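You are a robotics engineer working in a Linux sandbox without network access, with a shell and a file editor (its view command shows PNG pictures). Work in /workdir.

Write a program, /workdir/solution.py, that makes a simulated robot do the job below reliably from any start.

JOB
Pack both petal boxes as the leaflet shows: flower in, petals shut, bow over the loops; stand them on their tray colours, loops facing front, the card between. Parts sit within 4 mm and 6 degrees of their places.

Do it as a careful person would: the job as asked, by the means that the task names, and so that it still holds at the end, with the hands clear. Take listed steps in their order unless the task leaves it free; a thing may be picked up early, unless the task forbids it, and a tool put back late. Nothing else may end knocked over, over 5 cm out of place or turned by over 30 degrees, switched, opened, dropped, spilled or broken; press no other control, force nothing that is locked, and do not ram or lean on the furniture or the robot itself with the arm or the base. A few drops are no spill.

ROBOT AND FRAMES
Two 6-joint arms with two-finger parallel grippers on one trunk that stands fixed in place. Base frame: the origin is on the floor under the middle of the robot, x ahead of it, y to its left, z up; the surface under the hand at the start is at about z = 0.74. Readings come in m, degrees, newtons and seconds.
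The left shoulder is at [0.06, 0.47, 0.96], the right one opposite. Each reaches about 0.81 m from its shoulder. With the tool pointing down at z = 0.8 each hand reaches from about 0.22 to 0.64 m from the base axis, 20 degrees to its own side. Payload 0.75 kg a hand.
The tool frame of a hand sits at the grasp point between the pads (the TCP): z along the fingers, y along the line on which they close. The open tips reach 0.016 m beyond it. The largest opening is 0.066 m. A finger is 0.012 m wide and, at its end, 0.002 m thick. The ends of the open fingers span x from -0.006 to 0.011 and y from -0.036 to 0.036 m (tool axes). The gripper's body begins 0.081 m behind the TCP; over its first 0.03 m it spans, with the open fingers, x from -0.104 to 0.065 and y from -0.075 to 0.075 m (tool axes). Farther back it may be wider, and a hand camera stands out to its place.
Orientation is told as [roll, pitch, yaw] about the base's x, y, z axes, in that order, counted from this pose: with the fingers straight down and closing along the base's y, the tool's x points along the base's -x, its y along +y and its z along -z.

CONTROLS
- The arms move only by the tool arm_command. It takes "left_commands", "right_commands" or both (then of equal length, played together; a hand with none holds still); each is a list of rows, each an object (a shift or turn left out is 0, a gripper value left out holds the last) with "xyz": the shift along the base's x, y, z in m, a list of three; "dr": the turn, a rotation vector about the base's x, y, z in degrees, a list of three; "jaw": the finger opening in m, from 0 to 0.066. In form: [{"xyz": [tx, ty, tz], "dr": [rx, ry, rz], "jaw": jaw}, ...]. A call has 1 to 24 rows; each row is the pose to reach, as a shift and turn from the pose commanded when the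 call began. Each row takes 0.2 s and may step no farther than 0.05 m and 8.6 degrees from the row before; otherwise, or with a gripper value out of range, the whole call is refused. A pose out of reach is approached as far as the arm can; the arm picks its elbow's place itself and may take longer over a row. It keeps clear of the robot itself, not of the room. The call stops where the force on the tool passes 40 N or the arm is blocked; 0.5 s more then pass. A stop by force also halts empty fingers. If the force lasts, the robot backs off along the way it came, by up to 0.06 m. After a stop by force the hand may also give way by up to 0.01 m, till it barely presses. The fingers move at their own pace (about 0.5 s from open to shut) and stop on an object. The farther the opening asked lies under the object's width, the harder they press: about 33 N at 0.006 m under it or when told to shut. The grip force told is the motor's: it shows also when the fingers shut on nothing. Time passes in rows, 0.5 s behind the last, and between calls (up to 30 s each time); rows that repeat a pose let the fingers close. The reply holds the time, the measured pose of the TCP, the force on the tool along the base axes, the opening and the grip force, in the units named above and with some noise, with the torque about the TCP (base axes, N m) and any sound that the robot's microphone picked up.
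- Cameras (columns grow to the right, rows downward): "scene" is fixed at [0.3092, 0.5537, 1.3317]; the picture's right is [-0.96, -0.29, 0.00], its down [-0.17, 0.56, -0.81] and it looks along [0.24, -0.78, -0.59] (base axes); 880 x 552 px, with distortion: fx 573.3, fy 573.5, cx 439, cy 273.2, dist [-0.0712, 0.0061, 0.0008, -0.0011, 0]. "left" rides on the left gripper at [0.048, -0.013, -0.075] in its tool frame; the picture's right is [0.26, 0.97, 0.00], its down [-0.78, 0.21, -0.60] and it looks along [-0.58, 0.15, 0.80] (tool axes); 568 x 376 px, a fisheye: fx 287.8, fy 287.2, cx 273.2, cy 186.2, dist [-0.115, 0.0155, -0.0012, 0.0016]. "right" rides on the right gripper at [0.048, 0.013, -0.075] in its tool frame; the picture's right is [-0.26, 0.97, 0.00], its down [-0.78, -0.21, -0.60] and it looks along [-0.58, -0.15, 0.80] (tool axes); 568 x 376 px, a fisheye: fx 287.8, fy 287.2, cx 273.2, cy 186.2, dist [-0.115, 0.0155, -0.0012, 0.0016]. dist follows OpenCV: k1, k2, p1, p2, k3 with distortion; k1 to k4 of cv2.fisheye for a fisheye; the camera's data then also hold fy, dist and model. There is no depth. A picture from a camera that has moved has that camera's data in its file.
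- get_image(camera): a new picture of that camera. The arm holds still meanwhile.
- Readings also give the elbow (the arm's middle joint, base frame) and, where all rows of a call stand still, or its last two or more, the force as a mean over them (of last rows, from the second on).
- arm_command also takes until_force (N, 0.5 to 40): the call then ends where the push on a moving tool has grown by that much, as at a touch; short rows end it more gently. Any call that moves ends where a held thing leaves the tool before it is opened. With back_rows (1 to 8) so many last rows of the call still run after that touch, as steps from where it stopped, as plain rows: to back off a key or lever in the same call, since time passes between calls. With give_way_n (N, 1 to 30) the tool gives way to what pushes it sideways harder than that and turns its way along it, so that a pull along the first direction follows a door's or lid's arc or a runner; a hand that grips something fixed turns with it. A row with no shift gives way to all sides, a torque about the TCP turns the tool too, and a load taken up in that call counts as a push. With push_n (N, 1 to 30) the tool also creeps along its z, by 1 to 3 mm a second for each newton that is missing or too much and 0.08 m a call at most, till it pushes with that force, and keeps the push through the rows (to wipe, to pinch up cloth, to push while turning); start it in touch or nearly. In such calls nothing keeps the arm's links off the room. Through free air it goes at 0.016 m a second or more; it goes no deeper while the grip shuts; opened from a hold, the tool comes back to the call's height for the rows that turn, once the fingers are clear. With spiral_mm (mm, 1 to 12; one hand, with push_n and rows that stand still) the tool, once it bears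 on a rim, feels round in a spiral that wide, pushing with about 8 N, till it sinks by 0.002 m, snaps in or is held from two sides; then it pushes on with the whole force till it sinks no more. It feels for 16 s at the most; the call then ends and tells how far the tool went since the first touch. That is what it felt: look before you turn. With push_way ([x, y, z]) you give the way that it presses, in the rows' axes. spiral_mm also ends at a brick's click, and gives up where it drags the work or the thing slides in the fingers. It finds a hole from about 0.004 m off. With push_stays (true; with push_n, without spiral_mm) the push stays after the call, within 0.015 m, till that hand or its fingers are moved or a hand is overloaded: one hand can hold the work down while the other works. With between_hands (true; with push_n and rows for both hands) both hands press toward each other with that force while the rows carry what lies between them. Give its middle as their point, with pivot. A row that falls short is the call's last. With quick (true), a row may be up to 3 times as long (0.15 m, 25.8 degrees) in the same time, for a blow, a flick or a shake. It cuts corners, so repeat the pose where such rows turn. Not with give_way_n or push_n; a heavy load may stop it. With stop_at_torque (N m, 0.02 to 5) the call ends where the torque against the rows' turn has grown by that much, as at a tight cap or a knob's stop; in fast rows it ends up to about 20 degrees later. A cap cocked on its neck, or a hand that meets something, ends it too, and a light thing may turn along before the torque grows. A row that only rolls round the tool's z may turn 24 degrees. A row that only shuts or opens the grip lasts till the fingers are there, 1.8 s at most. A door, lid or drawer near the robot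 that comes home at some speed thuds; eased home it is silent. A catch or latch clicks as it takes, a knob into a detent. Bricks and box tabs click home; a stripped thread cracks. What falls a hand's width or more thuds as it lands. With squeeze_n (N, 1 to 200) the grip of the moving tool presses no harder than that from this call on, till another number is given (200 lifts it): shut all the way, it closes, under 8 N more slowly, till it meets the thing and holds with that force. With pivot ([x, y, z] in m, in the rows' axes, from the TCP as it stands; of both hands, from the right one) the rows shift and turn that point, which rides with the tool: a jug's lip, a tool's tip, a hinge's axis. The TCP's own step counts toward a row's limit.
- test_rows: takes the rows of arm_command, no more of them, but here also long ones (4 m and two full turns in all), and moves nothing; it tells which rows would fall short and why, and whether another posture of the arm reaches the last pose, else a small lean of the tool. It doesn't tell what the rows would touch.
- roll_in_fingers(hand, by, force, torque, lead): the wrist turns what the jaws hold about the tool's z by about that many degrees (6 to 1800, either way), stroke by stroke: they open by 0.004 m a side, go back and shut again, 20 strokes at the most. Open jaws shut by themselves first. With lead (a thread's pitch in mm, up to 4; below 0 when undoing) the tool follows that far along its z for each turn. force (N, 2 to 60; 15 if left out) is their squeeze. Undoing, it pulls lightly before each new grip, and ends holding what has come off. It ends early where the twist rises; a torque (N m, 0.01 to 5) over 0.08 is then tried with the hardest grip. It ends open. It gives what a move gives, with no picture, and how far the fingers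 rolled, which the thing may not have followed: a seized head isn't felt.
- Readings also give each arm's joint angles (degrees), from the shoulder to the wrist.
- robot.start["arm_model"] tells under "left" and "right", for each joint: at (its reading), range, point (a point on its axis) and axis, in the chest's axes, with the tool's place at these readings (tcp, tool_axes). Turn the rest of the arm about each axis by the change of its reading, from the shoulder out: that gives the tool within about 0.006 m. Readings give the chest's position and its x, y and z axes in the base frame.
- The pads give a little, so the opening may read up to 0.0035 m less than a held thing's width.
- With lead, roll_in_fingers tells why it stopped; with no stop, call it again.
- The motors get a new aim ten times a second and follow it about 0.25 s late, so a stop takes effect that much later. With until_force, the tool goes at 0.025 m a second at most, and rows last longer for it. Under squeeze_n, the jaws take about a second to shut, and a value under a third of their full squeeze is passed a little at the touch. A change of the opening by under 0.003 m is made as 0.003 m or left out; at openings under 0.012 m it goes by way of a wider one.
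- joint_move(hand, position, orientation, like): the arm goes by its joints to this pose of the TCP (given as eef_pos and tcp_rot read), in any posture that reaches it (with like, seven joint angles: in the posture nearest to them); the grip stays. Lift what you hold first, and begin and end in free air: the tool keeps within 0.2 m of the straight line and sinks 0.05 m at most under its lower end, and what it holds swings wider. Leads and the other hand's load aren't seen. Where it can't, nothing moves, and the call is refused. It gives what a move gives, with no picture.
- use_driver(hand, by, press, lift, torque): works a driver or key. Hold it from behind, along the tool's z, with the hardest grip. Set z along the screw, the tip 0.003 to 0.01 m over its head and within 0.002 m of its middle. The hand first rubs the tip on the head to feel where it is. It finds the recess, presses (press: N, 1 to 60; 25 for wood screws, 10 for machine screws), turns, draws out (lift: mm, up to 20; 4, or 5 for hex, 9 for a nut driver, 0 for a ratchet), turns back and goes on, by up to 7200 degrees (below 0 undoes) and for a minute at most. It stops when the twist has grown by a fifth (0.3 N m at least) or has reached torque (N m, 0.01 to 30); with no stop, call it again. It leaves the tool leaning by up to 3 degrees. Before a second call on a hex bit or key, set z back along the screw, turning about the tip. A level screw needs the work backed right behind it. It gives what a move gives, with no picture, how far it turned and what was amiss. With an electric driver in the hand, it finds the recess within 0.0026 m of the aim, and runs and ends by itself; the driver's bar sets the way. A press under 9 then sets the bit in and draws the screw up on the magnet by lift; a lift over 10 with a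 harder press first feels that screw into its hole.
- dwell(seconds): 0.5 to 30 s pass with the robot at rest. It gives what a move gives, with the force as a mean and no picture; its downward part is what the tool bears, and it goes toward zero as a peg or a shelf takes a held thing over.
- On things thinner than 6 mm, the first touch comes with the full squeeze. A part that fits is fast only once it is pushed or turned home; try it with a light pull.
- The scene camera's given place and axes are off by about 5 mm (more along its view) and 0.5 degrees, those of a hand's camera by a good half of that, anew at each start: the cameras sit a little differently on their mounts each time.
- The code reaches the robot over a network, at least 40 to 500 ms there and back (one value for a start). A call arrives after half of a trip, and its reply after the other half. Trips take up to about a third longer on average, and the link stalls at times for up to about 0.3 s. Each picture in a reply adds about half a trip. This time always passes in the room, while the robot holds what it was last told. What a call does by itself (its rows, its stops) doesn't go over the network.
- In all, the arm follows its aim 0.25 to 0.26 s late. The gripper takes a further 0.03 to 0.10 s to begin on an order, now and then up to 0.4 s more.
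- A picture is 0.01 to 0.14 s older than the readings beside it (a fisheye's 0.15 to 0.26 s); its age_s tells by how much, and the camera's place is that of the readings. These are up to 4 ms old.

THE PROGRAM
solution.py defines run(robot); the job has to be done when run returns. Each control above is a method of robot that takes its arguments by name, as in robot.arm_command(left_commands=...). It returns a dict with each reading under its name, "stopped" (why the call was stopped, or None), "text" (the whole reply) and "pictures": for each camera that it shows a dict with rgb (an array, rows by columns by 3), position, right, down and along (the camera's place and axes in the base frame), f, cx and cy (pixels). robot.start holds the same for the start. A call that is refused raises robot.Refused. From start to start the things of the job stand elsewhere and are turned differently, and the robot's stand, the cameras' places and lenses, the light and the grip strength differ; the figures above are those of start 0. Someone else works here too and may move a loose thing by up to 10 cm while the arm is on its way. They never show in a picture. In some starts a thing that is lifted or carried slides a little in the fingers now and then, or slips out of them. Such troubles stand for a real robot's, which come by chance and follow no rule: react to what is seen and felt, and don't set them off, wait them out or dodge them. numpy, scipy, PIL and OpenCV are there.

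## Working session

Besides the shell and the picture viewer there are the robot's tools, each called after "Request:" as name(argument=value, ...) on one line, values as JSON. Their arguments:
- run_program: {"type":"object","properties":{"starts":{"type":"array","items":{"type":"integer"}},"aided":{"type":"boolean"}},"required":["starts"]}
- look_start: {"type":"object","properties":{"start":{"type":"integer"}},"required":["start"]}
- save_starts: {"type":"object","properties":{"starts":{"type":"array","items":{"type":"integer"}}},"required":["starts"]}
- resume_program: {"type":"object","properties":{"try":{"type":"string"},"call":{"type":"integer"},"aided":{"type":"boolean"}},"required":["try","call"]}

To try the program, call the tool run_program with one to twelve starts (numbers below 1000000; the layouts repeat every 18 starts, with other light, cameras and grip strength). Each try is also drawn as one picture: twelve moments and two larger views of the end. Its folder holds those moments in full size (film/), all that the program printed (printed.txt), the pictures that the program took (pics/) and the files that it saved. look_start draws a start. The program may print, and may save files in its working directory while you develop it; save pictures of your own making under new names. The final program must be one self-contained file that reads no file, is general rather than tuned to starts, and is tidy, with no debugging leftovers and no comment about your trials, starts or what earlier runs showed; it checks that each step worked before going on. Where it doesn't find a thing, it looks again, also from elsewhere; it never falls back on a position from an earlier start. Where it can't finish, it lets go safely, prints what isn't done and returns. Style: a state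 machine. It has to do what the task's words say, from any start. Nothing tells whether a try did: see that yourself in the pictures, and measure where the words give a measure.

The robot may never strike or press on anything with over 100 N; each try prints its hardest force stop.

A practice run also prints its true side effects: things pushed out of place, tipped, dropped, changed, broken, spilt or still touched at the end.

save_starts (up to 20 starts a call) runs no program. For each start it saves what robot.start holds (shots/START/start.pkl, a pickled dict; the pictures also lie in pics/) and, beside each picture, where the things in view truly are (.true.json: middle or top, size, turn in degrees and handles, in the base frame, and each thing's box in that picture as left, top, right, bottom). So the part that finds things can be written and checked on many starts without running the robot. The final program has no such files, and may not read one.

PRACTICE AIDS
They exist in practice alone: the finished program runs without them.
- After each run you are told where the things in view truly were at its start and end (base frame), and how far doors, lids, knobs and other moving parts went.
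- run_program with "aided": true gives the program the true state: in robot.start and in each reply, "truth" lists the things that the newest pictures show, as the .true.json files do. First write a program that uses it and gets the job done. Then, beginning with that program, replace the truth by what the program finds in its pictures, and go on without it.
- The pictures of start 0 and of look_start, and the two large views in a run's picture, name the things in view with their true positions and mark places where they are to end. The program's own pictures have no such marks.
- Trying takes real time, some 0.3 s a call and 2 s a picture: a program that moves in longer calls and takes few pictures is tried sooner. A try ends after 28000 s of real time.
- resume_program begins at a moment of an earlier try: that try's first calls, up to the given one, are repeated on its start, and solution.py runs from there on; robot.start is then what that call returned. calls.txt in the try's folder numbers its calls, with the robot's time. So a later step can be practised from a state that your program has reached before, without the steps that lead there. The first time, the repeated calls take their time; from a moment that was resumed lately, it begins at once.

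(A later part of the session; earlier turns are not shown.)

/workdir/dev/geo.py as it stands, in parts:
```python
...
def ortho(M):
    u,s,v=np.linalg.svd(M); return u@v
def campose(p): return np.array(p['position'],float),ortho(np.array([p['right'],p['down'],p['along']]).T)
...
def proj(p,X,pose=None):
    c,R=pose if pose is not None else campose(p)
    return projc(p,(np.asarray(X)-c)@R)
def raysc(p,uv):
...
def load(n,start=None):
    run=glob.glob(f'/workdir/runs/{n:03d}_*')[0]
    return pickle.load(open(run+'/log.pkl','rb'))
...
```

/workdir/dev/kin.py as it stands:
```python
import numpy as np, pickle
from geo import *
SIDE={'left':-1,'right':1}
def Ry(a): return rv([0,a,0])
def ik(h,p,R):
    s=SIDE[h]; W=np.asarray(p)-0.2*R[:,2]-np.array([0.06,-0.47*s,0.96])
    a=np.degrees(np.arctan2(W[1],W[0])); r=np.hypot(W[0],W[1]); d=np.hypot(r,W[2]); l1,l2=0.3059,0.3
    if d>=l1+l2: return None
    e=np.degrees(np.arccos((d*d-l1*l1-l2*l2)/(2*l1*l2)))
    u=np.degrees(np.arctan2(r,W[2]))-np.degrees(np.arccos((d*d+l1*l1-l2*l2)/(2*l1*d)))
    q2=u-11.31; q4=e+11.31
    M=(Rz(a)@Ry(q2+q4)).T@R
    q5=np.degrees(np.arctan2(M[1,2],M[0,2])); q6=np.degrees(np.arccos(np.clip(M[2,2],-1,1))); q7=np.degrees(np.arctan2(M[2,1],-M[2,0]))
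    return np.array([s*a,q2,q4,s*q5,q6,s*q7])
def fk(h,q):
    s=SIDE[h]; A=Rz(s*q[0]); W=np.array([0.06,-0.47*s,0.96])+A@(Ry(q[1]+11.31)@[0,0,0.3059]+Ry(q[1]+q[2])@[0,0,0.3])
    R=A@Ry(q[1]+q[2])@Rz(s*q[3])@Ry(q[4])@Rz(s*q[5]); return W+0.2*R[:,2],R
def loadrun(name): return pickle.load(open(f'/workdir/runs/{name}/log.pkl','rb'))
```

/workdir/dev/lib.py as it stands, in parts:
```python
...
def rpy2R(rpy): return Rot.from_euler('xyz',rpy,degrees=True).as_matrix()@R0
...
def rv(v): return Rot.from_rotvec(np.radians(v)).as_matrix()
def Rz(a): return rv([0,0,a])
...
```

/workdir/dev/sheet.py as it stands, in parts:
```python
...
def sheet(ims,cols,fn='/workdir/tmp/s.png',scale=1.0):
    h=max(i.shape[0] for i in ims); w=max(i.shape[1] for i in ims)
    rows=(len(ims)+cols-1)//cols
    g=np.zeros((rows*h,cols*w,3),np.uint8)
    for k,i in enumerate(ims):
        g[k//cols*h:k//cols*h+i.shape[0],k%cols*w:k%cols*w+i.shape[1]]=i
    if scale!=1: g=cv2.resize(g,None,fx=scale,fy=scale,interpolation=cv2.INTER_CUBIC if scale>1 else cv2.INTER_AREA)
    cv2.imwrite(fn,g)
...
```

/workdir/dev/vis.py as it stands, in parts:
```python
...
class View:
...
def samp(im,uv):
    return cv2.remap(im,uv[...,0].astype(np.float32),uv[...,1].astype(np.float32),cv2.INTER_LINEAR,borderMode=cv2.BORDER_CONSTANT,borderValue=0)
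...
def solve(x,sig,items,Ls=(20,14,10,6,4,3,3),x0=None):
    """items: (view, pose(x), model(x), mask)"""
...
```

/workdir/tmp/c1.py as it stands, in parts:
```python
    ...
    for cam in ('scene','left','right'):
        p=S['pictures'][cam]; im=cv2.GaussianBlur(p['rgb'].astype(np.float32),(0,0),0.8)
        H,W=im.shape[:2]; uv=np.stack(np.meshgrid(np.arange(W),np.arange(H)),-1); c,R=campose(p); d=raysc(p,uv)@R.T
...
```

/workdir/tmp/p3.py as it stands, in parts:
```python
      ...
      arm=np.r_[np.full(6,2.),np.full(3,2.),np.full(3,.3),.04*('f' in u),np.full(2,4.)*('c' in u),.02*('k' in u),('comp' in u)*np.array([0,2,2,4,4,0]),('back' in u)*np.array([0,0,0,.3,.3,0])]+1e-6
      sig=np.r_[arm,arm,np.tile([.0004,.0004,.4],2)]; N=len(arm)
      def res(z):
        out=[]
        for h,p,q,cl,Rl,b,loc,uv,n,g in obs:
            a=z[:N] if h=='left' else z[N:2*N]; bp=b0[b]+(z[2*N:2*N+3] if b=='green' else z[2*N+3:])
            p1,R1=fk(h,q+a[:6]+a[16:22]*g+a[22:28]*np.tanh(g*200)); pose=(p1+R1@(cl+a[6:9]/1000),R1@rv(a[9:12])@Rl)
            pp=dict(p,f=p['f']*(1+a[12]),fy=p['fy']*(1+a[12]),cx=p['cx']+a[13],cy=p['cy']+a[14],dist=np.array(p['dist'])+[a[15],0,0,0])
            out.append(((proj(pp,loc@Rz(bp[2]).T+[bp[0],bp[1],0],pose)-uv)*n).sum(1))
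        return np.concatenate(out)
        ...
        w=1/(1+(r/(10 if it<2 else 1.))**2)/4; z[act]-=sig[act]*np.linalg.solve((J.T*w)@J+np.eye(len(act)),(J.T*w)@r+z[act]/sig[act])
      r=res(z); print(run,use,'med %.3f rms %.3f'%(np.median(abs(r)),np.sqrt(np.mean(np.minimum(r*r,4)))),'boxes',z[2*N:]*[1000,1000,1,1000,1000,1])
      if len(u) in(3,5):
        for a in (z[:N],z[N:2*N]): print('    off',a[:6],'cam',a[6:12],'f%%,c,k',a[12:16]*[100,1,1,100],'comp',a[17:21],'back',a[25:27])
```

```bash
cd /workdir; cat > tmp/t.py <<'EOF'
import json,glob,numpy as np,pickle
for s in range(18):
    T={}
    for f in glob.glob(f'shots/{s}/pics/*.true.json'):
        d=json.load(open(f))
        for t in (d if isinstance(d,list) else d.get('things',d)): T[t['name']]=t
    S=pickle.load(open(f'shots/{s}/start.pkl','rb'))
    print(s,T['green favour box']['centre'],T['wooden favour tray']['foot_top_z'],S['chest position'],S['arm_model']['left'].keys() if s==0 else '')
EOF
python3 tmp/t.py
sed -i "s/np.tile(\[.0004,.0004,.4\],2)\]/np.tile([.0004,.0004,.4],2),.005,.03]/; s/z\[2\*N+3:\])/z[2*N+3:2*N+6])/; s/loc@Rz(bp\[2\]).T+\[bp\[0\],bp\[1\],0\]/((loc-[0,0,.74])*(1+z[-1]))@Rz(bp[2]).T+[bp[0],bp[1],.74+z[-2]]/; s/\[1000,1000,1,1000,1000,1\]/[1000,1000,1,1000,1000,1,1000,100]/; s/for use in .*/for use in ('','f c k comp back'):/; s/if len(u) in(3,5)/if 1/" tmp/p3.py; python3 tmp/p3.py
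```

```text
0 [0.342, 0.002, 0.74] [0.74, 0.758] [-0.0, 0.0001, 0.96] dict_keys(['at', 'range', 'point', 'axis', 'slides', 'tcp', 'tool_axes'])
1 [0.292, 0.112, 0.74] [0.74, 0.758] [-0.0, 0.0, 0.9599] 
2 [0.342, 0.115, 0.74] [0.74, 0.758] [0.0002, 0.0, 0.9599] 
3 [0.306, 0.024, 0.74] [0.74, 0.758] [0.0, 0.0001, 0.96] 
4 [0.335, 0.046, 0.74] [0.74, 0.758] [-0.0, 0.0001, 0.9601] 
5 [0.302, 0.021, 0.74] [0.74, 0.758] [-0.0, -0.0001, 0.9598] 
6 [0.378, 0.114, 0.74] [0.74, 0.758] [0.0002, 0.0001, 0.96] 
7 [0.397, 0.125, 0.74] [0.74, 0.758] [0.0001, 0.0002, 0.96] 
8 [0.348, -0.223, 0.74] [0.74, 0.758] [0.0, 0.0, 0.9598] 
9 [0.374, -0.015, 0.74] [0.74, 0.758] [-0.0002, -0.0001, 0.9599] 
10 [0.41, 0.061, 0.74] [0.74, 0.758] [-0.0001, 0.0002, 0.9601] 
11 [0.311, 0.022, 0.74] [0.74, 0.758] [-0.0001, 0.0, 0.9599] 
12 [0.314, 0.003, 0.74] [0.74, 0.758] [0.0001, -0.0001, 0.9602] 
13 [0.283, 0.049, 0.74] [0.74, 0.758] [0.0001, -0.0, 0.9601] 
14 [0.44, 0.149, 0.74] [0.74, 0.758] [-0.0, -0.0001, 0.9599] 
15 [0.326, -0.006, 0.74] [0.74, 0.758] [0.0001, -0.0001, 0.9599] 
16 [0.381, 0.165, 0.74] [0.74, 0.758] [0.0, 0.0001, 0.9599] 
17 [0.397, 0.31, 0.74] [0.74, 0.758] [-0.0001, -0.0001, 0.9599] 
014_start0  med 0.326 rms 0.624 boxes [-0.14 -0.32 -0.39 -1.32 -1.27 -0.51  0.3  -0.13]
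    off [ 0.83  0.66 -0.57 -1.98  0.04  1.06] cam [-1.36 -0.68 -0.27 -0.49 -0.1  -0.  ] f%%,c,k [0. 0. 0. 0.] comp [0. 0. 0. 0.] back [0. 0.]
    off [ 0.12  0.33 -0.56 -2.2   2.13  0.56] cam [-0.93  0.35  1.3  -0.29  0.03  0.  ] f%%,c,k [0. 0. 0. 0.] comp [0. 0. 0. 0.] back [0. 0.]
014_start0 f c k comp back med 0.271 rms 0.522 boxes [ 0.29  0.01 -0.39 -0.69 -0.6  -0.44 -2.5  -0.21]
    off [ 0.76  0.92 -0.5  -1.96 -0.09  0.87] cam [-1.14 -1.07  0.59 -0.3   0.    0.01] f%%,c,k [ 0.23 -1.31 -0.92 -0.3 ] comp [-0.07 -0.17  0.88  2.08] back [ 0.02 -0.01]
    off [ 0.13  1.36 -0.58 -2.08  2.17  0.5 ] cam [-0.95 -0.01  2.23 -0.13 -0.18  0.01] f%%,c,k [ 0.25 -0.71  1.16  0.17] comp [-1.31 -0.92 -4.78 -2.36] back [0.08 0.08]
014_start5  med 0.460 rms 0.819 boxes [-0.11  0.89  0.53  0.5   0.19  0.31 -1.75 -0.47]
    off [ 1.24 -0.43  0.64 -1.31 -2.17 -2.36] cam [-1.56  1.9  -5.93  0.09  0.11  0.02] f%%,c,k [0. 0. 0. 0.] comp [0. 0. 0. 0.] back [0. 0.]
    off [ 0.1   0.03  0.22  1.08 -1.22 -0.86] cam [ 1.57  0.79 -4.01 -0.14  0.19 -0.01] f%%,c,k [0. 0. 0. 0.] comp [0. 0. 0. 0.] back [0. 0.]
014_start5 f c k comp back med 0.435 rms 0.772 boxes [ 0.02  0.4   0.44  0.4  -0.15  0.22 -2.99 -0.66]
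    off [ 1.29  0.34 -0.9  -1.38 -2.21 -2.45] cam [-1.7   1.62 -4.17  0.27  0.19  0.03] f%%,c,k [-0.22 -1.08 -1.25  0.35] comp [-0.83  4.04  1.83 -0.07] back [0.   0.02]
    off [ 0.06 -0.22  0.82  1.1  -1.39 -0.77] cam [ 1.09  1.14 -3.44 -0.04  0.23 -0.03] f%%,c,k [-0.17 -0.14 -0.06 -0.08] comp [ 0.62 -1.47  2.37  6.19] back [-0.05 -0.11]
014_start7  med 0.383 rms 0.738 boxes [ 0.12  0.44  0.61 -0.27 -0.27 -0.12 -0.83 -0.29]
    off [-0.66  0.16 -0.15  1.25  0.81 -0.37] cam [-3.89  2.36  4.95 -0.08 -0.01 -0.02] f%%,c,k [0. 0. 0. 0.] comp [0. 0. 0. 0.] back [0. 0.]
    off [ 0.23  0.36 -0.29 -0.86  0.13 -1.55] cam [-2.33  1.32  4.5   0.04  0.07 -0.07] f%%,c,k [0. 0. 0. 0.] comp [0. 0. 0. 0.] back [0. 0.]
014_start7 f c k comp back med 0.368 rms 0.713 boxes [ 0.21  0.3   0.52 -0.33 -0.22 -0.18  0.85 -0.13]
    off [-0.67 -0.2   0.36  1.27  0.92 -0.65] cam [-3.85  2.13  3.86  0.15  0.06 -0.01] f%%,c,k [ 0.15 -1.57 -0.17 -0.11] comp [ 0.31 -1.62 -1.31 -2.19] back [0.01 0.01]
    off [ 0.19 -0.53  0.21 -0.83  0.15 -1.5 ] cam [-1.45  1.5   2.04  0.06  0.06 -0.07] f%%,c,k [ 1.3  -0.35  1.02 -1.27] comp [ 0.83 -0.97 -1.85  0.85] back [-0.    0.07]
```

```bash
cd /workdir
cat > tmp/f1.py <<'EOF'
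import sys; sys.path[:0]=['dev','tmp']
from vis import *; from sheet import sheet
L=[e for e in loadrun('014_start0') if e[0]=='pic']
ims=[]
e=L[3]; p=e[3]; h='left'
tcp=np.array(e[4][h+'_eef_pos']); R=rpy2R(e[4][h+'_tcp_rot']); c,Rc=campose(p)
c=c+R@np.array([-1.36,-.68,-.27])/1000
im=(255*(p['rgb'][:,:,::-1]/255.)**0.6).astype(np.uint8); K=3; im=cv2.resize(im,None,fx=K,fy=K,interpolation=cv2.INTER_CUBIC)
for y in (-.033,.033):
    for z in (.016,0,-.02,-.04):
        for x in (-.018,-.012,-.006,0,.006,.012,.018):
            u=(proj(p,tcp+R@[x,y,z],(c,Rc))+.5)*K; cv2.circle(im,(int(u[0]),int(u[1])),3 if x else 5,(0,0,255) if z==.016 else (0,255,0) if z==0 else (255,255,0),-1)
cv2.imwrite('tmp/s.png',im[200:,50:1650])
EOF
python3 tmp/f1.py
```

```text
(no output)
```

View /workdir/tmp/s.png

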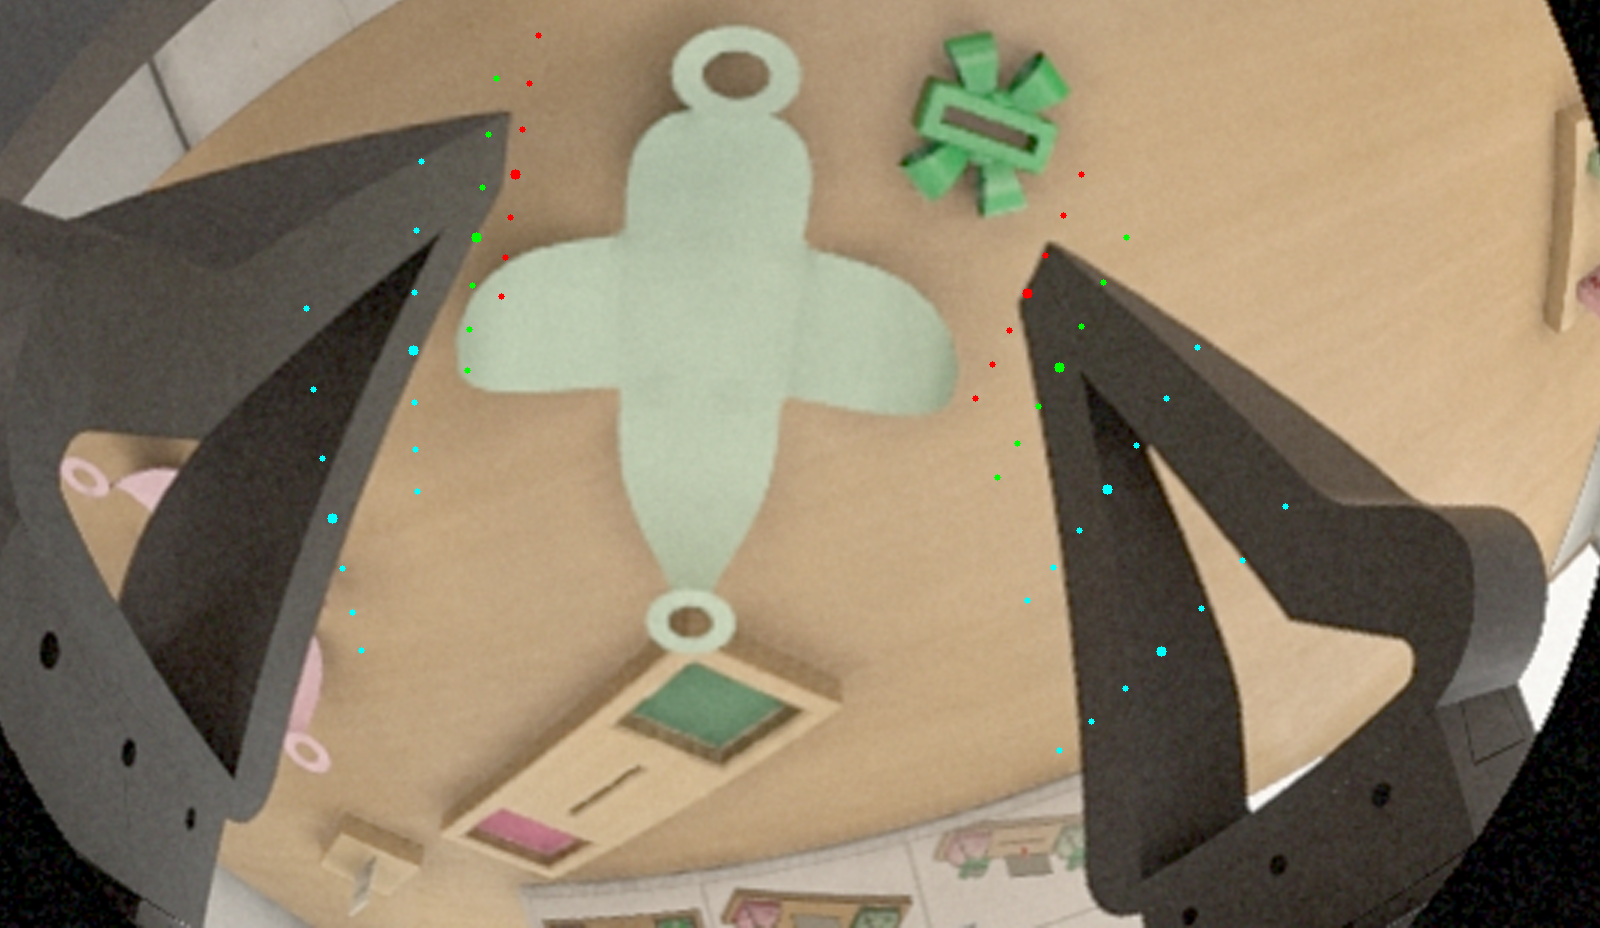

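```bash
cd /workdir; cat > tmp/f2.py <<'EOF'
import sys; sys.path[:0]=['dev','tmp']
from vis import *; from sheet import sheet
L=[e for e in loadrun('010_start4') if e[0]=='pic']
ims=[]
for e in L[7:11]:
    p=e[3]; h='right'; tcp=np.array(e[4][h+'_eef_pos']); R=rpy2R(e[4][h+'_tcp_rot']); w=e[4][h+'_gripper_width']
    print(e[1],e[2],w,R.T@(np.array(p['position'])-tcp))
    im=(255*(p['rgb'][:,:,::-1]/255.)**0.55).astype(np.uint8); K=2; im=cv2.resize(im,None,fx=K,fy=K,interpolation=cv2.INTER_CUBIC)
    for y in (-w/2,w/2):
      for z in (.016,0,-.02,-.04,-.06,-.08):
        u=(proj(p,tcp+R@[0,y,z])+.5)*K; cv2.circle(im,(int(u[0]),int(u[1])),2,(0,0,255),-1)
    ims.append(im[:,200:950])
sheet(ims,2,scale=0.9)
EOF
python3 tmp/f2.py
```

```text
left hand0 0.0659 [ 0.03320767  0.22522525 -0.10722835]
left hand45 0.0659 [-0.1359288   0.18492097 -0.10590188]
left hand90 0.0659 [-0.22761305  0.03475042 -0.10614386]
left hand180 0.0659 [-0.03493111 -0.22771967 -0.10554302]
```

View /workdir/tmp/s.png

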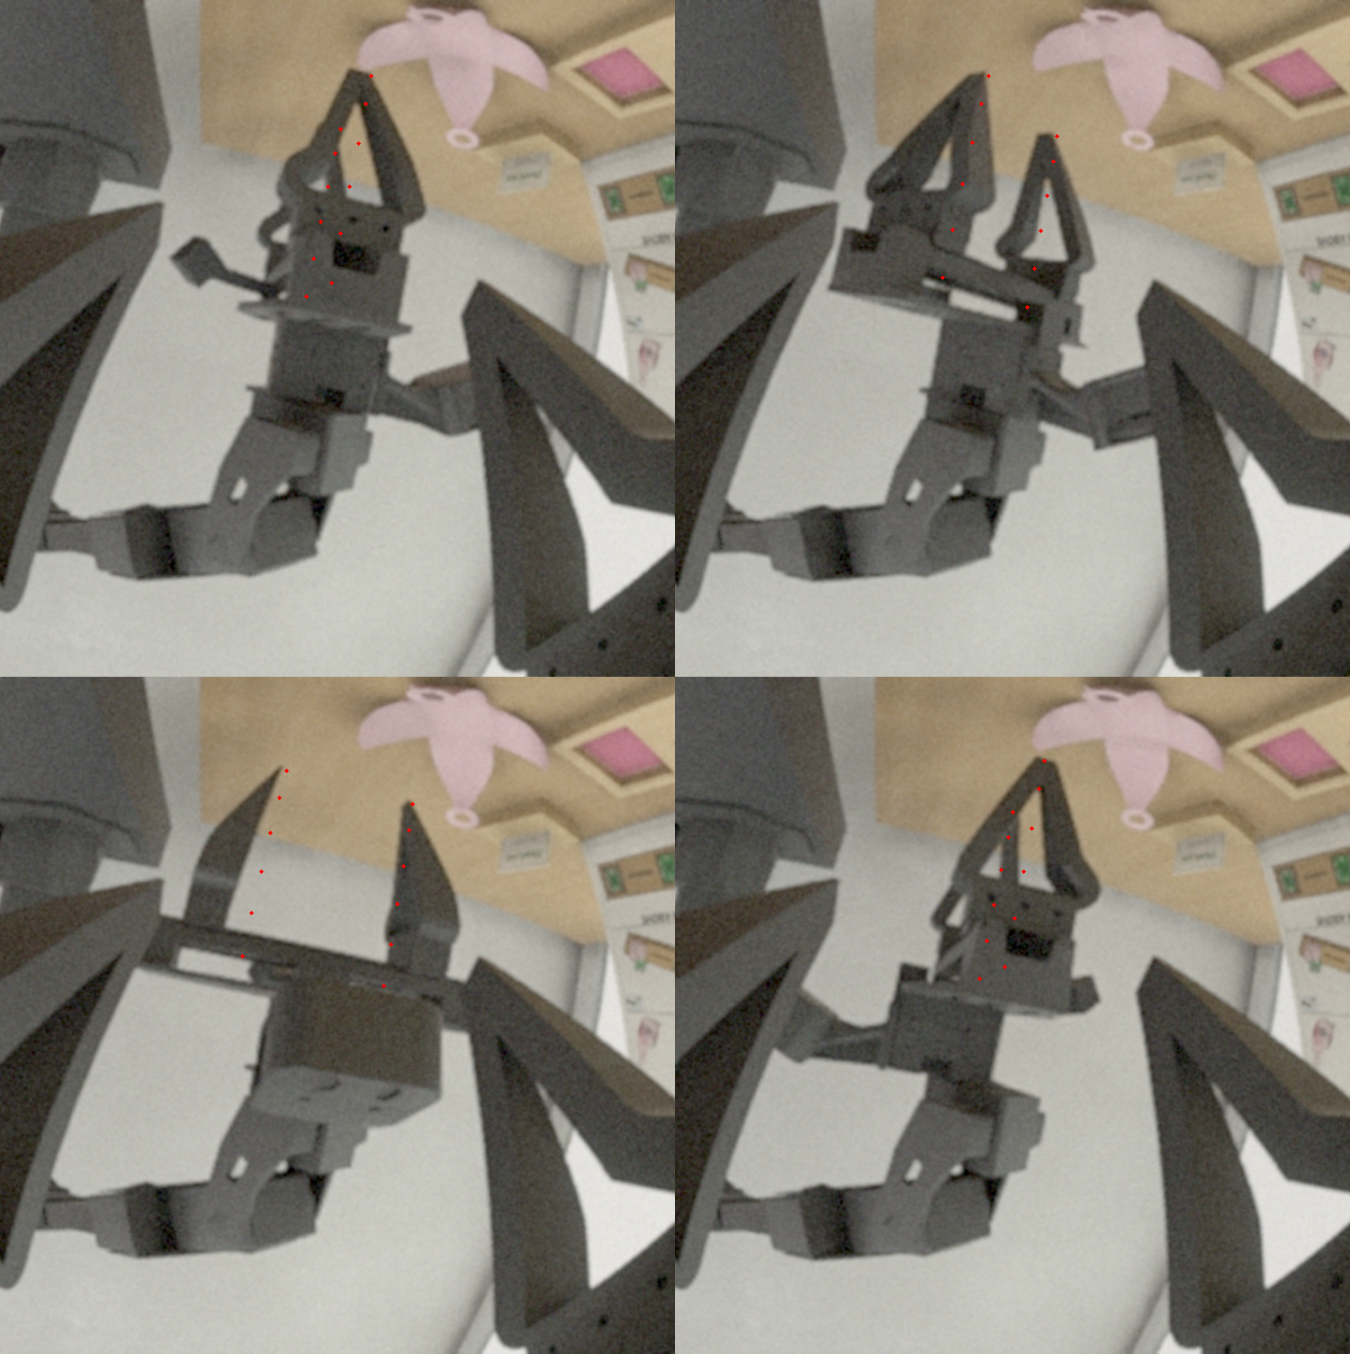

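```bash
cd /workdir; cat > tmp/f3.py <<'EOF'
import sys; sys.path[:0]=['dev','tmp']
from vis import *; from sheet import sheet
np.set_printoptions(precision=2,suppress=True,linewidth=220)
L=[e for e in loadrun('014_start0') if e[0]=='pic']; e=L[3]; p=e[3]; h='left'
tcp=np.array(e[4][h+'_eef_pos']); R=rpy2R(e[4][h+'_tcp_rot']); c,Rc=campose(p)
cl=R.T@(c-tcp)+np.array([-1.36,-.68,-.27])/1000; Rl=R.T@Rc
def ray(u): return Rl@raysc(p,(np.array(u)+[50,200])/3-.5)
def tri(a,b):
    M=np.diag([1,-1,1]); A=np.zeros((3,3)); B=np.zeros(3)
    for o,d in ((M@cl,M@ray(a)),(cl,ray(b))): Q=np.eye(3)-np.outer(d,d); A+=Q; B+=Q@o
    return np.linalg.solve(A,B)*1000
for n,a,b in (('A',(510,112),(1050,243)),('B',(503,185),(1020,302)),('C',(262,810),(1090,890)),('hole',(440,233),(1083,372)),('hole2',(235,777),(1143,880)),('knee',(225,268),(1332,500)),('oknee',(70,217),(1420,502))): print(n,tri(a,b))
EOF
python3 tmp/f3.py
```

```text
A [ 4.86 36.54 23.23]
B [-5.17 35.98 22.73]
C [-28.92  41.79 -54.79]
hole [-1.71 38.09  2.69]
hole2 [-19.14  41.41 -56.34]
knee [ 18.3   40.14 -38.49]
oknee [ 17.89  58.95 -36.01]
```

```bash
cd /workdir; cat > tmp/f4.py <<'EOF'
import sys,glob; sys.path[:0]=['dev','tmp']
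from vis import *; from sheet import sheet
np.set_printoptions(precision=2,suppress=True,linewidth=220)
data=[]  # (camera id, picture, readings)
for s in range(18):
    S=pickle.load(open(f'shots/{s}/start.pkl','rb'))
    for h in SIDE: data.append(((s,h),S['pictures'][h],S))
for run in ('004_start0','005_start0','006_start0','009_start0','011_start0','012_start0'):
    try: L=loadrun(run)
    except Exception: continue
    for e in L:
        if e[0]=='pic' and e[1]!='scene' and e[4][e[1]+'_gripper_width']<0.06: data.append(((0,e[1]),e[3],e[4])); 
print([(d[0],d[2][d[0][1]+'_gripper_width']) for d in data[36:]])
G0=np.array([8.8,0,14.3, -.4,0,13.8, -22,5,-48, 8.8,2,14.3, 20.6,21,-39.5])
def model(G,w):
    A,B,C,A2,K=(G.reshape(5,3)+[0,w*500,0])/1000; P=[];T=[];I=[]
    for a,b,ts in ((A,B,np.linspace(.25,.75,5)),(B,C,np.linspace(.06,.6,16)),(A2,K,np.linspace(.06,.7,16))):
        P.append(a+(b-a)*ts[:,None]); T.append(np.tile(b-a,(len(ts),1)))
    P=np.vstack(P);T=np.vstack(T); mid=np.array([4,w*500+5,-8])/1000; M=[1,-1,1]
    return np.vstack([P,P*M]),np.vstack([T,T*M]),np.vstack([np.tile(mid,(len(P),1)),np.tile(mid*M,(len(P),1))])
obs=[]
for cid,p,r in data:
    h=cid[1]; tcp=np.array(r[h+'_eef_pos']); R=rpy2R(r[h+'_tcp_rot']); c,Rc=campose(p)
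    obs.append(dict(id=cid,p=p,w=r[h+'_gripper_width'],cl=R.T@(c-tcp),Rl=R.T@Rc,lg=np.log(cv2.GaussianBlur(p['rgb'].astype(np.float32),(0,0),.7)+6),rgb=cv2.GaussianBlur(p['rgb'].astype(np.float32),(0,0),.7)))
for h in SIDE:
    o=[x for x in obs if x['id'][1]==h]; print(h,np.mean([x['cl'] for x in o],0)*1000,np.std([x['cl'] for x in o],0)*1000); print(ortho(np.mean([x['Rl'] for x in o],0)).round(5).tolist())
    for x in o: x['cl'],x['Rl']=np.mean([y['cl'] for y in o],0),ortho(np.mean([y['Rl'] for y in o],0))
pose=lambda o,m:(o['cl']+m[:3]/1000,rv(m[3:])@o['Rl'])
def find(o,G,m,L):
    P,T,I=model(G,o['w']); ps=pose(o,m); uv=proj(o['p'],P,ps); t=proj(o['p'],P+T*.01,ps)-uv; n=t[:,::-1]*[1,-1]/np.linalg.norm(t,axis=1,keepdims=True)
    n*=np.sign(((uv-proj(o['p'],I,ps))*n).sum(1))[:,None]
    k=np.arange(-L-2,L+2.1); s=samp(o['rgb'],uv[:,None]+n[:,None]*k[:,None])[...,0]
    g=(s[:,4:]+s[:,3:-1]-s[:,1:-3]-s[:,:-4])/2; g=g*(s[:,:-4]<95); j=g.argmax(1); ok=g.max(1)>30
    if o['w']<0.03: ok&=np.tile(np.arange(37)>=21,2)
    e=uv+n*k[2:-2][j][:,None]; col=samp(o['rgb'],e[:,None]+n[:,None]*np.linspace(-2.5,2.5,11)[:,None])[...,0]
    f=np.clip((col-col[:,-1:])/(col[:,:1]-col[:,-1:]+1e-6),0,1); e=e+n*((f[:,1:]+f[:,:-1]).sum(1)*.25-2.5)[:,None]
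    return np.nonzero(ok)[0],e[ok],n[ok]
ids=sorted({o['id'] for o in obs}); sg=np.r_[np.array([3,.01,3, 3,.01,3, 5,5,.01, 3,2,3, 5,5,.01]),np.tile([3,3,3,.3,.3,.3],len(ids))]; z=np.zeros(len(sg))
for it,L in enumerate((25,20,12,8,5,3,3,3)):
    A=np.eye(len(z)); b=z/sg; rr=[]
    for o in obs:
        i=15+6*ids.index(o['id']); sel=np.r_[0:15,i:i+6]; idx,e,n=find(o,G0+z[:15],z[i:i+6],L)
        f=lambda y:((proj(o['p'],model(G0+y[:15],o['w'])[0][idx],pose(o,y[15:]))-e)*n).sum(1)
        y=z[sel]; r=f(y); J=np.array([(f(y+1e-3*sg[sel]*u)-r)/1e-3 for u in np.eye(21)]).T; sc=max(L/3,.7); w=1/(1+(r/sc)**2)/sc**2
        A[np.ix_(sel,sel)]+=(J.T*w)@J; b[sel]+=(J.T*w)@r; rr.append(np.median(abs(r)) if len(r) else 0)
    z-=np.linalg.solve(A,b)*sg
print(np.array(rr)); print((G0+z[:15]).reshape(5,3)); M=z[15:].reshape(-1,6); print('std',M.std(0),'mean',M.mean(0))
for k,i in enumerate(ids):
    if i[0] in(0,5,7): print(i,M[k])
print(np.sqrt(np.diag(np.linalg.inv(A)))[:21]*sg[:21])
EOF
python3 tmp/f4.py
```

```text
[((0, 'left'), 0.0363), ((0, 'left'), 0.0363), ((0, 'left'), 0.0481), ((0, 'left'), 0.0), ((0, 'left'), 0.0481), ((0, 'left'), 0.0348), ((0, 'left'), 0.0348), ((0, 'left'), 0.0348), ((0, 'right'), 0.0), ((0, 'left'), 0.0348), ((0, 'left'), 0.0348), ((0, 'left'), 0.0481), ((0, 'left'), 0.0), ((0, 'left'), 0.0), ((0, 'left'), 0.0), ((0, 'right'), 0.0), ((0, 'left'), 0.0), ((0, 'left'), 0.0), ((0, 'left'), 0.0481), ((0, 'left'), 0.0004), ((0, 'right'), 0.0), ((0, 'left'), 0.0481), ((0, 'left'), 0.0344), ((0, 'right'), 0.0126)]
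left [ 48.13 -12.74 -74.67] [0.48 0.29 0.32]
[[0.25612, -0.7755, -0.57706], [0.96665, 0.20577, 0.1525], [0.00047, -0.59687, 0.80233]]
right [ 48.1   12.71 -74.89] [0.21 0.24 0.15]
[[-0.25602, -0.7755, -0.5771], [0.96667, -0.2054, -0.15283], [-2e-05, -0.59699, 0.80225]]
[0.19 0.24 0.05 0.05 0.05 0.07 0.1  0.08 0.07 0.07 0.08 0.11 0.06 0.06 0.08 0.07 0.05 0.05 0.09 0.09 0.08 0.09 0.08 0.04 0.11 0.11 0.06 0.07 0.09 0.06 0.05 0.07 0.1  0.08 0.09 0.07 0.17 0.13 0.14 0.82 0.16 0.18 0.16
 0.13 0.56 0.15 0.13 0.12 0.67 0.7  0.34 0.26 0.7  0.29 0.1  1.26 0.35 0.09 0.25 0.87]
[[  8.79   0.    15.9 ]
 [ -1.34  -0.    15.88]
 [-22.31   5.33 -48.  ]
 [  9.07   1.86  14.13]
 [ 20.41  23.05 -39.5 ]]
std [2.48 1.82 2.98 0.17 0.09 0.17] mean [ 0.02  0.47 -0.11 -0.08 -0.    0.01]
(0, 'left') [-1.5  -0.19  1.09 -0.18 -0.02 -0.13]
(0, 'right') [-0.41 -1.06 -0.61 -0.73  0.09 -0.08]
(5, 'left') [ 0.94  1.99 -6.73  0.03 -0.   -0.18]
(5, 'right') [ 1.62  0.34 -5.38 -0.07  0.11 -0.09]
(7, 'left') [-3.4   2.36  4.74  0.03 -0.03 -0.08]
(7, 'right') [-1.61  1.51  3.1  -0.18 -0.01  0.08]
[3.   0.01 0.51 0.49 0.01 0.51 0.58 0.14 0.01 0.73 1.03 2.55 0.5  0.35 0.01 0.49 0.18 0.5  0.09 0.1  0.07]
```

```bash
cd /workdir
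cat > tmp/t1.py <<'EOF'
import sys; sys.path[:0]=['dev','tmp']
from vis import *; import vis; from sheet import sheet
np.set_printoptions(precision=2,suppress=True,linewidth=220)
P=pickle.load(open('tmp/poses.pkl','rb'))
ims=[]
for run,k in (('014_start5',1),('014_start5',10),('014_start5',14),('014_start5',9),('014_start0',1),('014_start0',10)):
    L=[e for e in loadrun(run) if e[0]=='pic'][2:]; e=L[k]; v=View(e[3]); h=e[1]; tcp=np.array(e[4][h+'_eef_pos']); c,R=v.pose; x=P[run,k][1]
    pose=(tcp+x[:3]/1000+rv(x[3:6])@(c-tcp),rv(x[3:6])@R); t=e[5]['wooden favour tray']; Z=Rz(t['yaw']); o=np.array(t['centre'])
    g=np.stack(np.meshgrid(np.arange(-150,150,.2),np.arange(55,-55,-.2)),-1)/1000
    X=np.concatenate([g,np.full(g.shape[:2]+(1,),.009)],-1)@Z.T+o
    im=samp(np.ascontiguousarray(e[3]['rgb'][:,:,::-1]),proj(e[3],X,pose)); print(run,k,Z.T@(pose[0]-o))
    for a in range(-150,150,10): cv2.line(im,((a+150)*5,265),((a+150)*5,285 if a%50 else 310),(255,0,0),1)
    for a in range(-50,60,10):
        for b in (300,750,1200): cv2.line(im,(b-8,275-a*5),(b+8,275-a*5),(255,0,0),1)
    ims.append(im)
sheet([ims[i] for i in (0,2,4)],1,scale=1)
EOF
python3 tmp/t1.py
```

```text
014_start5 1 [-0.12 -0.29  0.24]
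014_start5 10 [-0.14 -0.15  0.23]
014_start5 14 [ 0.11 -0.24  0.2 ]
014_start5 9 [-0.04 -0.26  0.21]
014_start0 1 [-0.34 -0.19  0.23]
014_start0 10 [-0.2  -0.24  0.21]
```

View /workdir/tmp/s.png

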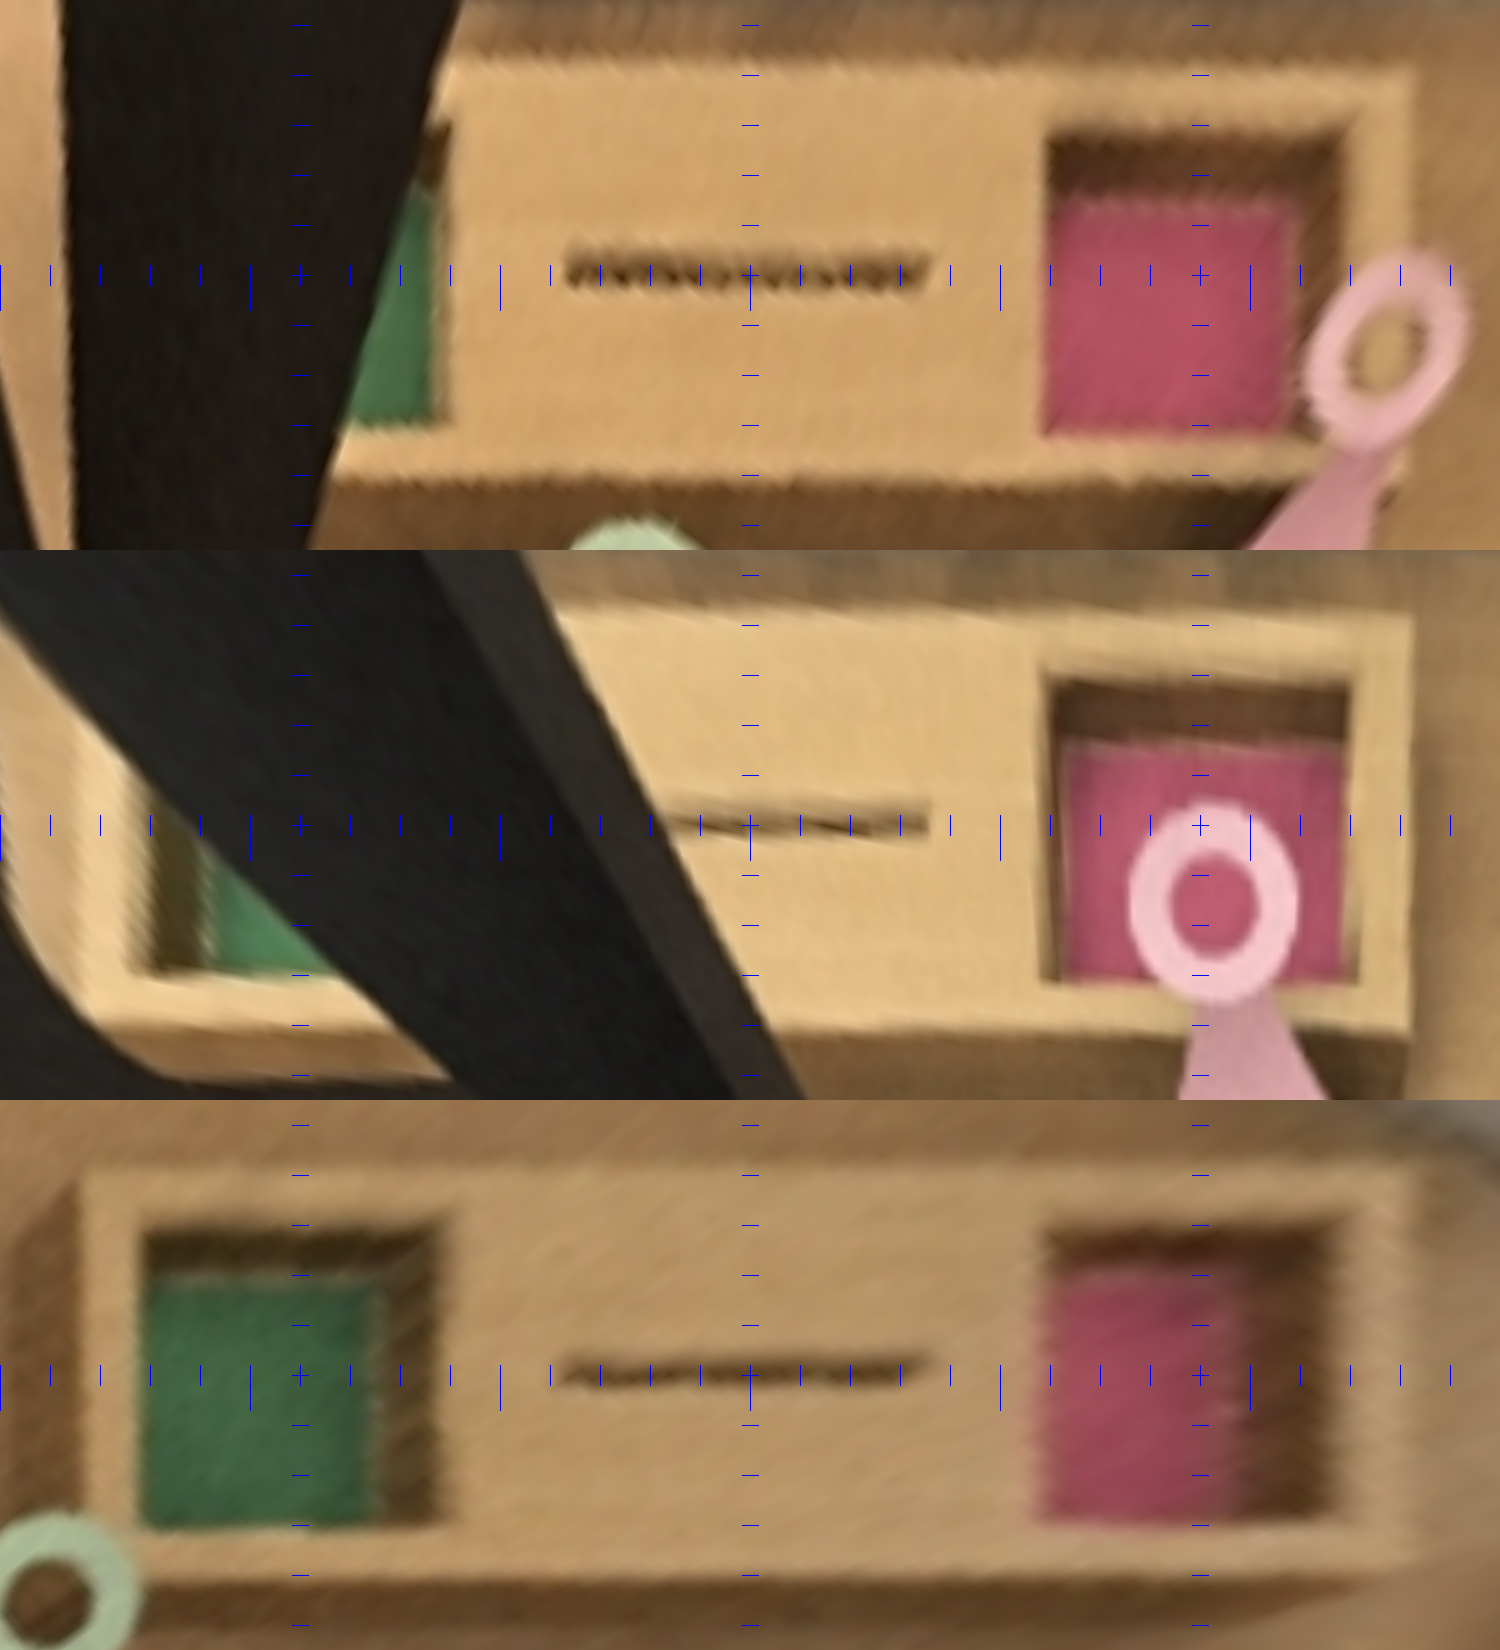

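```bash
cd /workdir
cat > tmp/a4.py <<'EOF'
import sys; sys.path[:0]=['dev','tmp']
from kin import *
np.set_printoptions(precision=3,suppress=True,linewidth=200)
D=pickle.load(open('tmp/D.pkl','rb'))
for j in range(6):
    X=[];y=[]
    for key,rows in D.items():
        for qc,qm,pc,pm,k,F in rows:
            dm=qm[j]-pm[j]
            if abs(dm)>0.3 and qm[2]>30:
                t=[0,np.dot([.61,.39,.09],F[1]),np.dot([.39,.09],F[2]),F[3][0],F[4][0],F[5][0]][j]
                X.append([1,t,np.sign(dm),np.sign(dm)*abs(t)]); y.append(qm[j]-qc[j])
    X=np.array(X);y=np.array(y); c=np.linalg.lstsq(X,y,rcond=None)[0]; print(j,len(y),c,'rms %.3f'%np.std(y-X@c),'t range',X[:,1].min().round(2),X[:,1].max().round(2))
    c=np.linalg.lstsq(X[:,1:],y,rcond=None)[0]; print('      ',c,'rms %.3f'%np.std(y-X[:,1:]@c))
EOF
python3 tmp/a4.py
cat > tmp/b1.py <<'EOF'
import sys; sys.path[:0]=['dev','tmp']
from vis import *; from sheet import sheet
L=[e for e in loadrun('003_start0') if e[0]=='pic']
off={'left':np.array([.83,.66,-.57,-1.98,.04,1.06])}; ims=[]
for k in (12,13,14,15,16,17):
    e=L[k]; h=e[1]; p=e[3]; q=ik(h,np.array(e[4][h+'_eef_pos']),rpy2R(e[4][h+'_tcp_rot'])); p0,R0_=fk(h,q); c,R=campose(p); p1,R1=fk(h,q+off[h])
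    pose=(p1+R1@(R0_.T@(c-p0)+np.array([-1.36,-.68,-.27])/1000),R1@rv([-.49,-.1,0])@R0_.T@R)
    t=min((t for n,t in e[5].items() if n.startswith('bow')),key=lambda t:np.linalg.norm(np.array(t['centre'])-c)); Z=Rz(t['yaw']); o=np.r_[t['centre'][:2],.74]
    g=np.stack(np.meshgrid(np.arange(-40,40,1/6),np.arange(35,-35,-1/6)),-1)/1000
    X=np.concatenate([g,np.full(g.shape[:2]+(1,),.012)],-1)@Z.T+o
    im=samp(np.ascontiguousarray(p['rgb'][:,:,::-1]),proj(p,X,pose)); im=(255*(im/255.)**.7).astype(np.uint8); print(k,(Z.T@(pose[0]-o)*1000).round())
    for a in range(-30,31,10):
        for b in range(-30,31,10): cv2.circle(im,(240+a*6,210+b*6),1,(0,0,255),-1)
    ims.append(im)
sheet(ims,3)
EOF
python3 tmp/b1.py
```

```text
0 149 [ 0.016  0.    -0.163  0.   ] rms 0.136 t range 0.0 0.0
       [ 0.    -0.164  0.   ] rms 0.136
1 123 [ 0.043  1.415 -0.164 -0.877] rms 0.136 t range 0.28 0.88
       [ 1.483 -0.171 -0.873] rms 0.136
2 157 [-0.17   1.779 -0.829  1.118] rms 0.215 t range 0.19 0.38
       [ 1.268 -0.776  0.953] rms 0.215
3 158 [-0.021  0.639 -0.136 -0.247] rms 0.208 t range -0.39 0.47
       [ 0.654 -0.131 -0.258] rms 0.208
4 176 [-0.036  0.322 -0.205  0.015] rms 0.222 t range -0.58 0.49
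       [ 0.295 -0.199 -0.033] rms 0.222
5 193 [ 0.031 -0.228 -0.162 -0.189] rms 0.284 t range -0.68 0.49
       [-0.242 -0.163 -0.185] rms 0.284
12 [ 35. -64. 181.]Traceback (most recent call last):
  File "/workdir/tmp/b1.py", line 6, in <module>
    e=L[k]; h=e[1]; p=e[3]; q=ik(h,np.array(e[4][h+'_eef_pos']),rpy2R(e[4][h+'_tcp_rot'])); p0,R0_=fk(h,q); c,R=campose(p); p1,R1=fk(h,q+off[h])
                                                                                                                                         ~~~^^^
KeyError: 'right'
```

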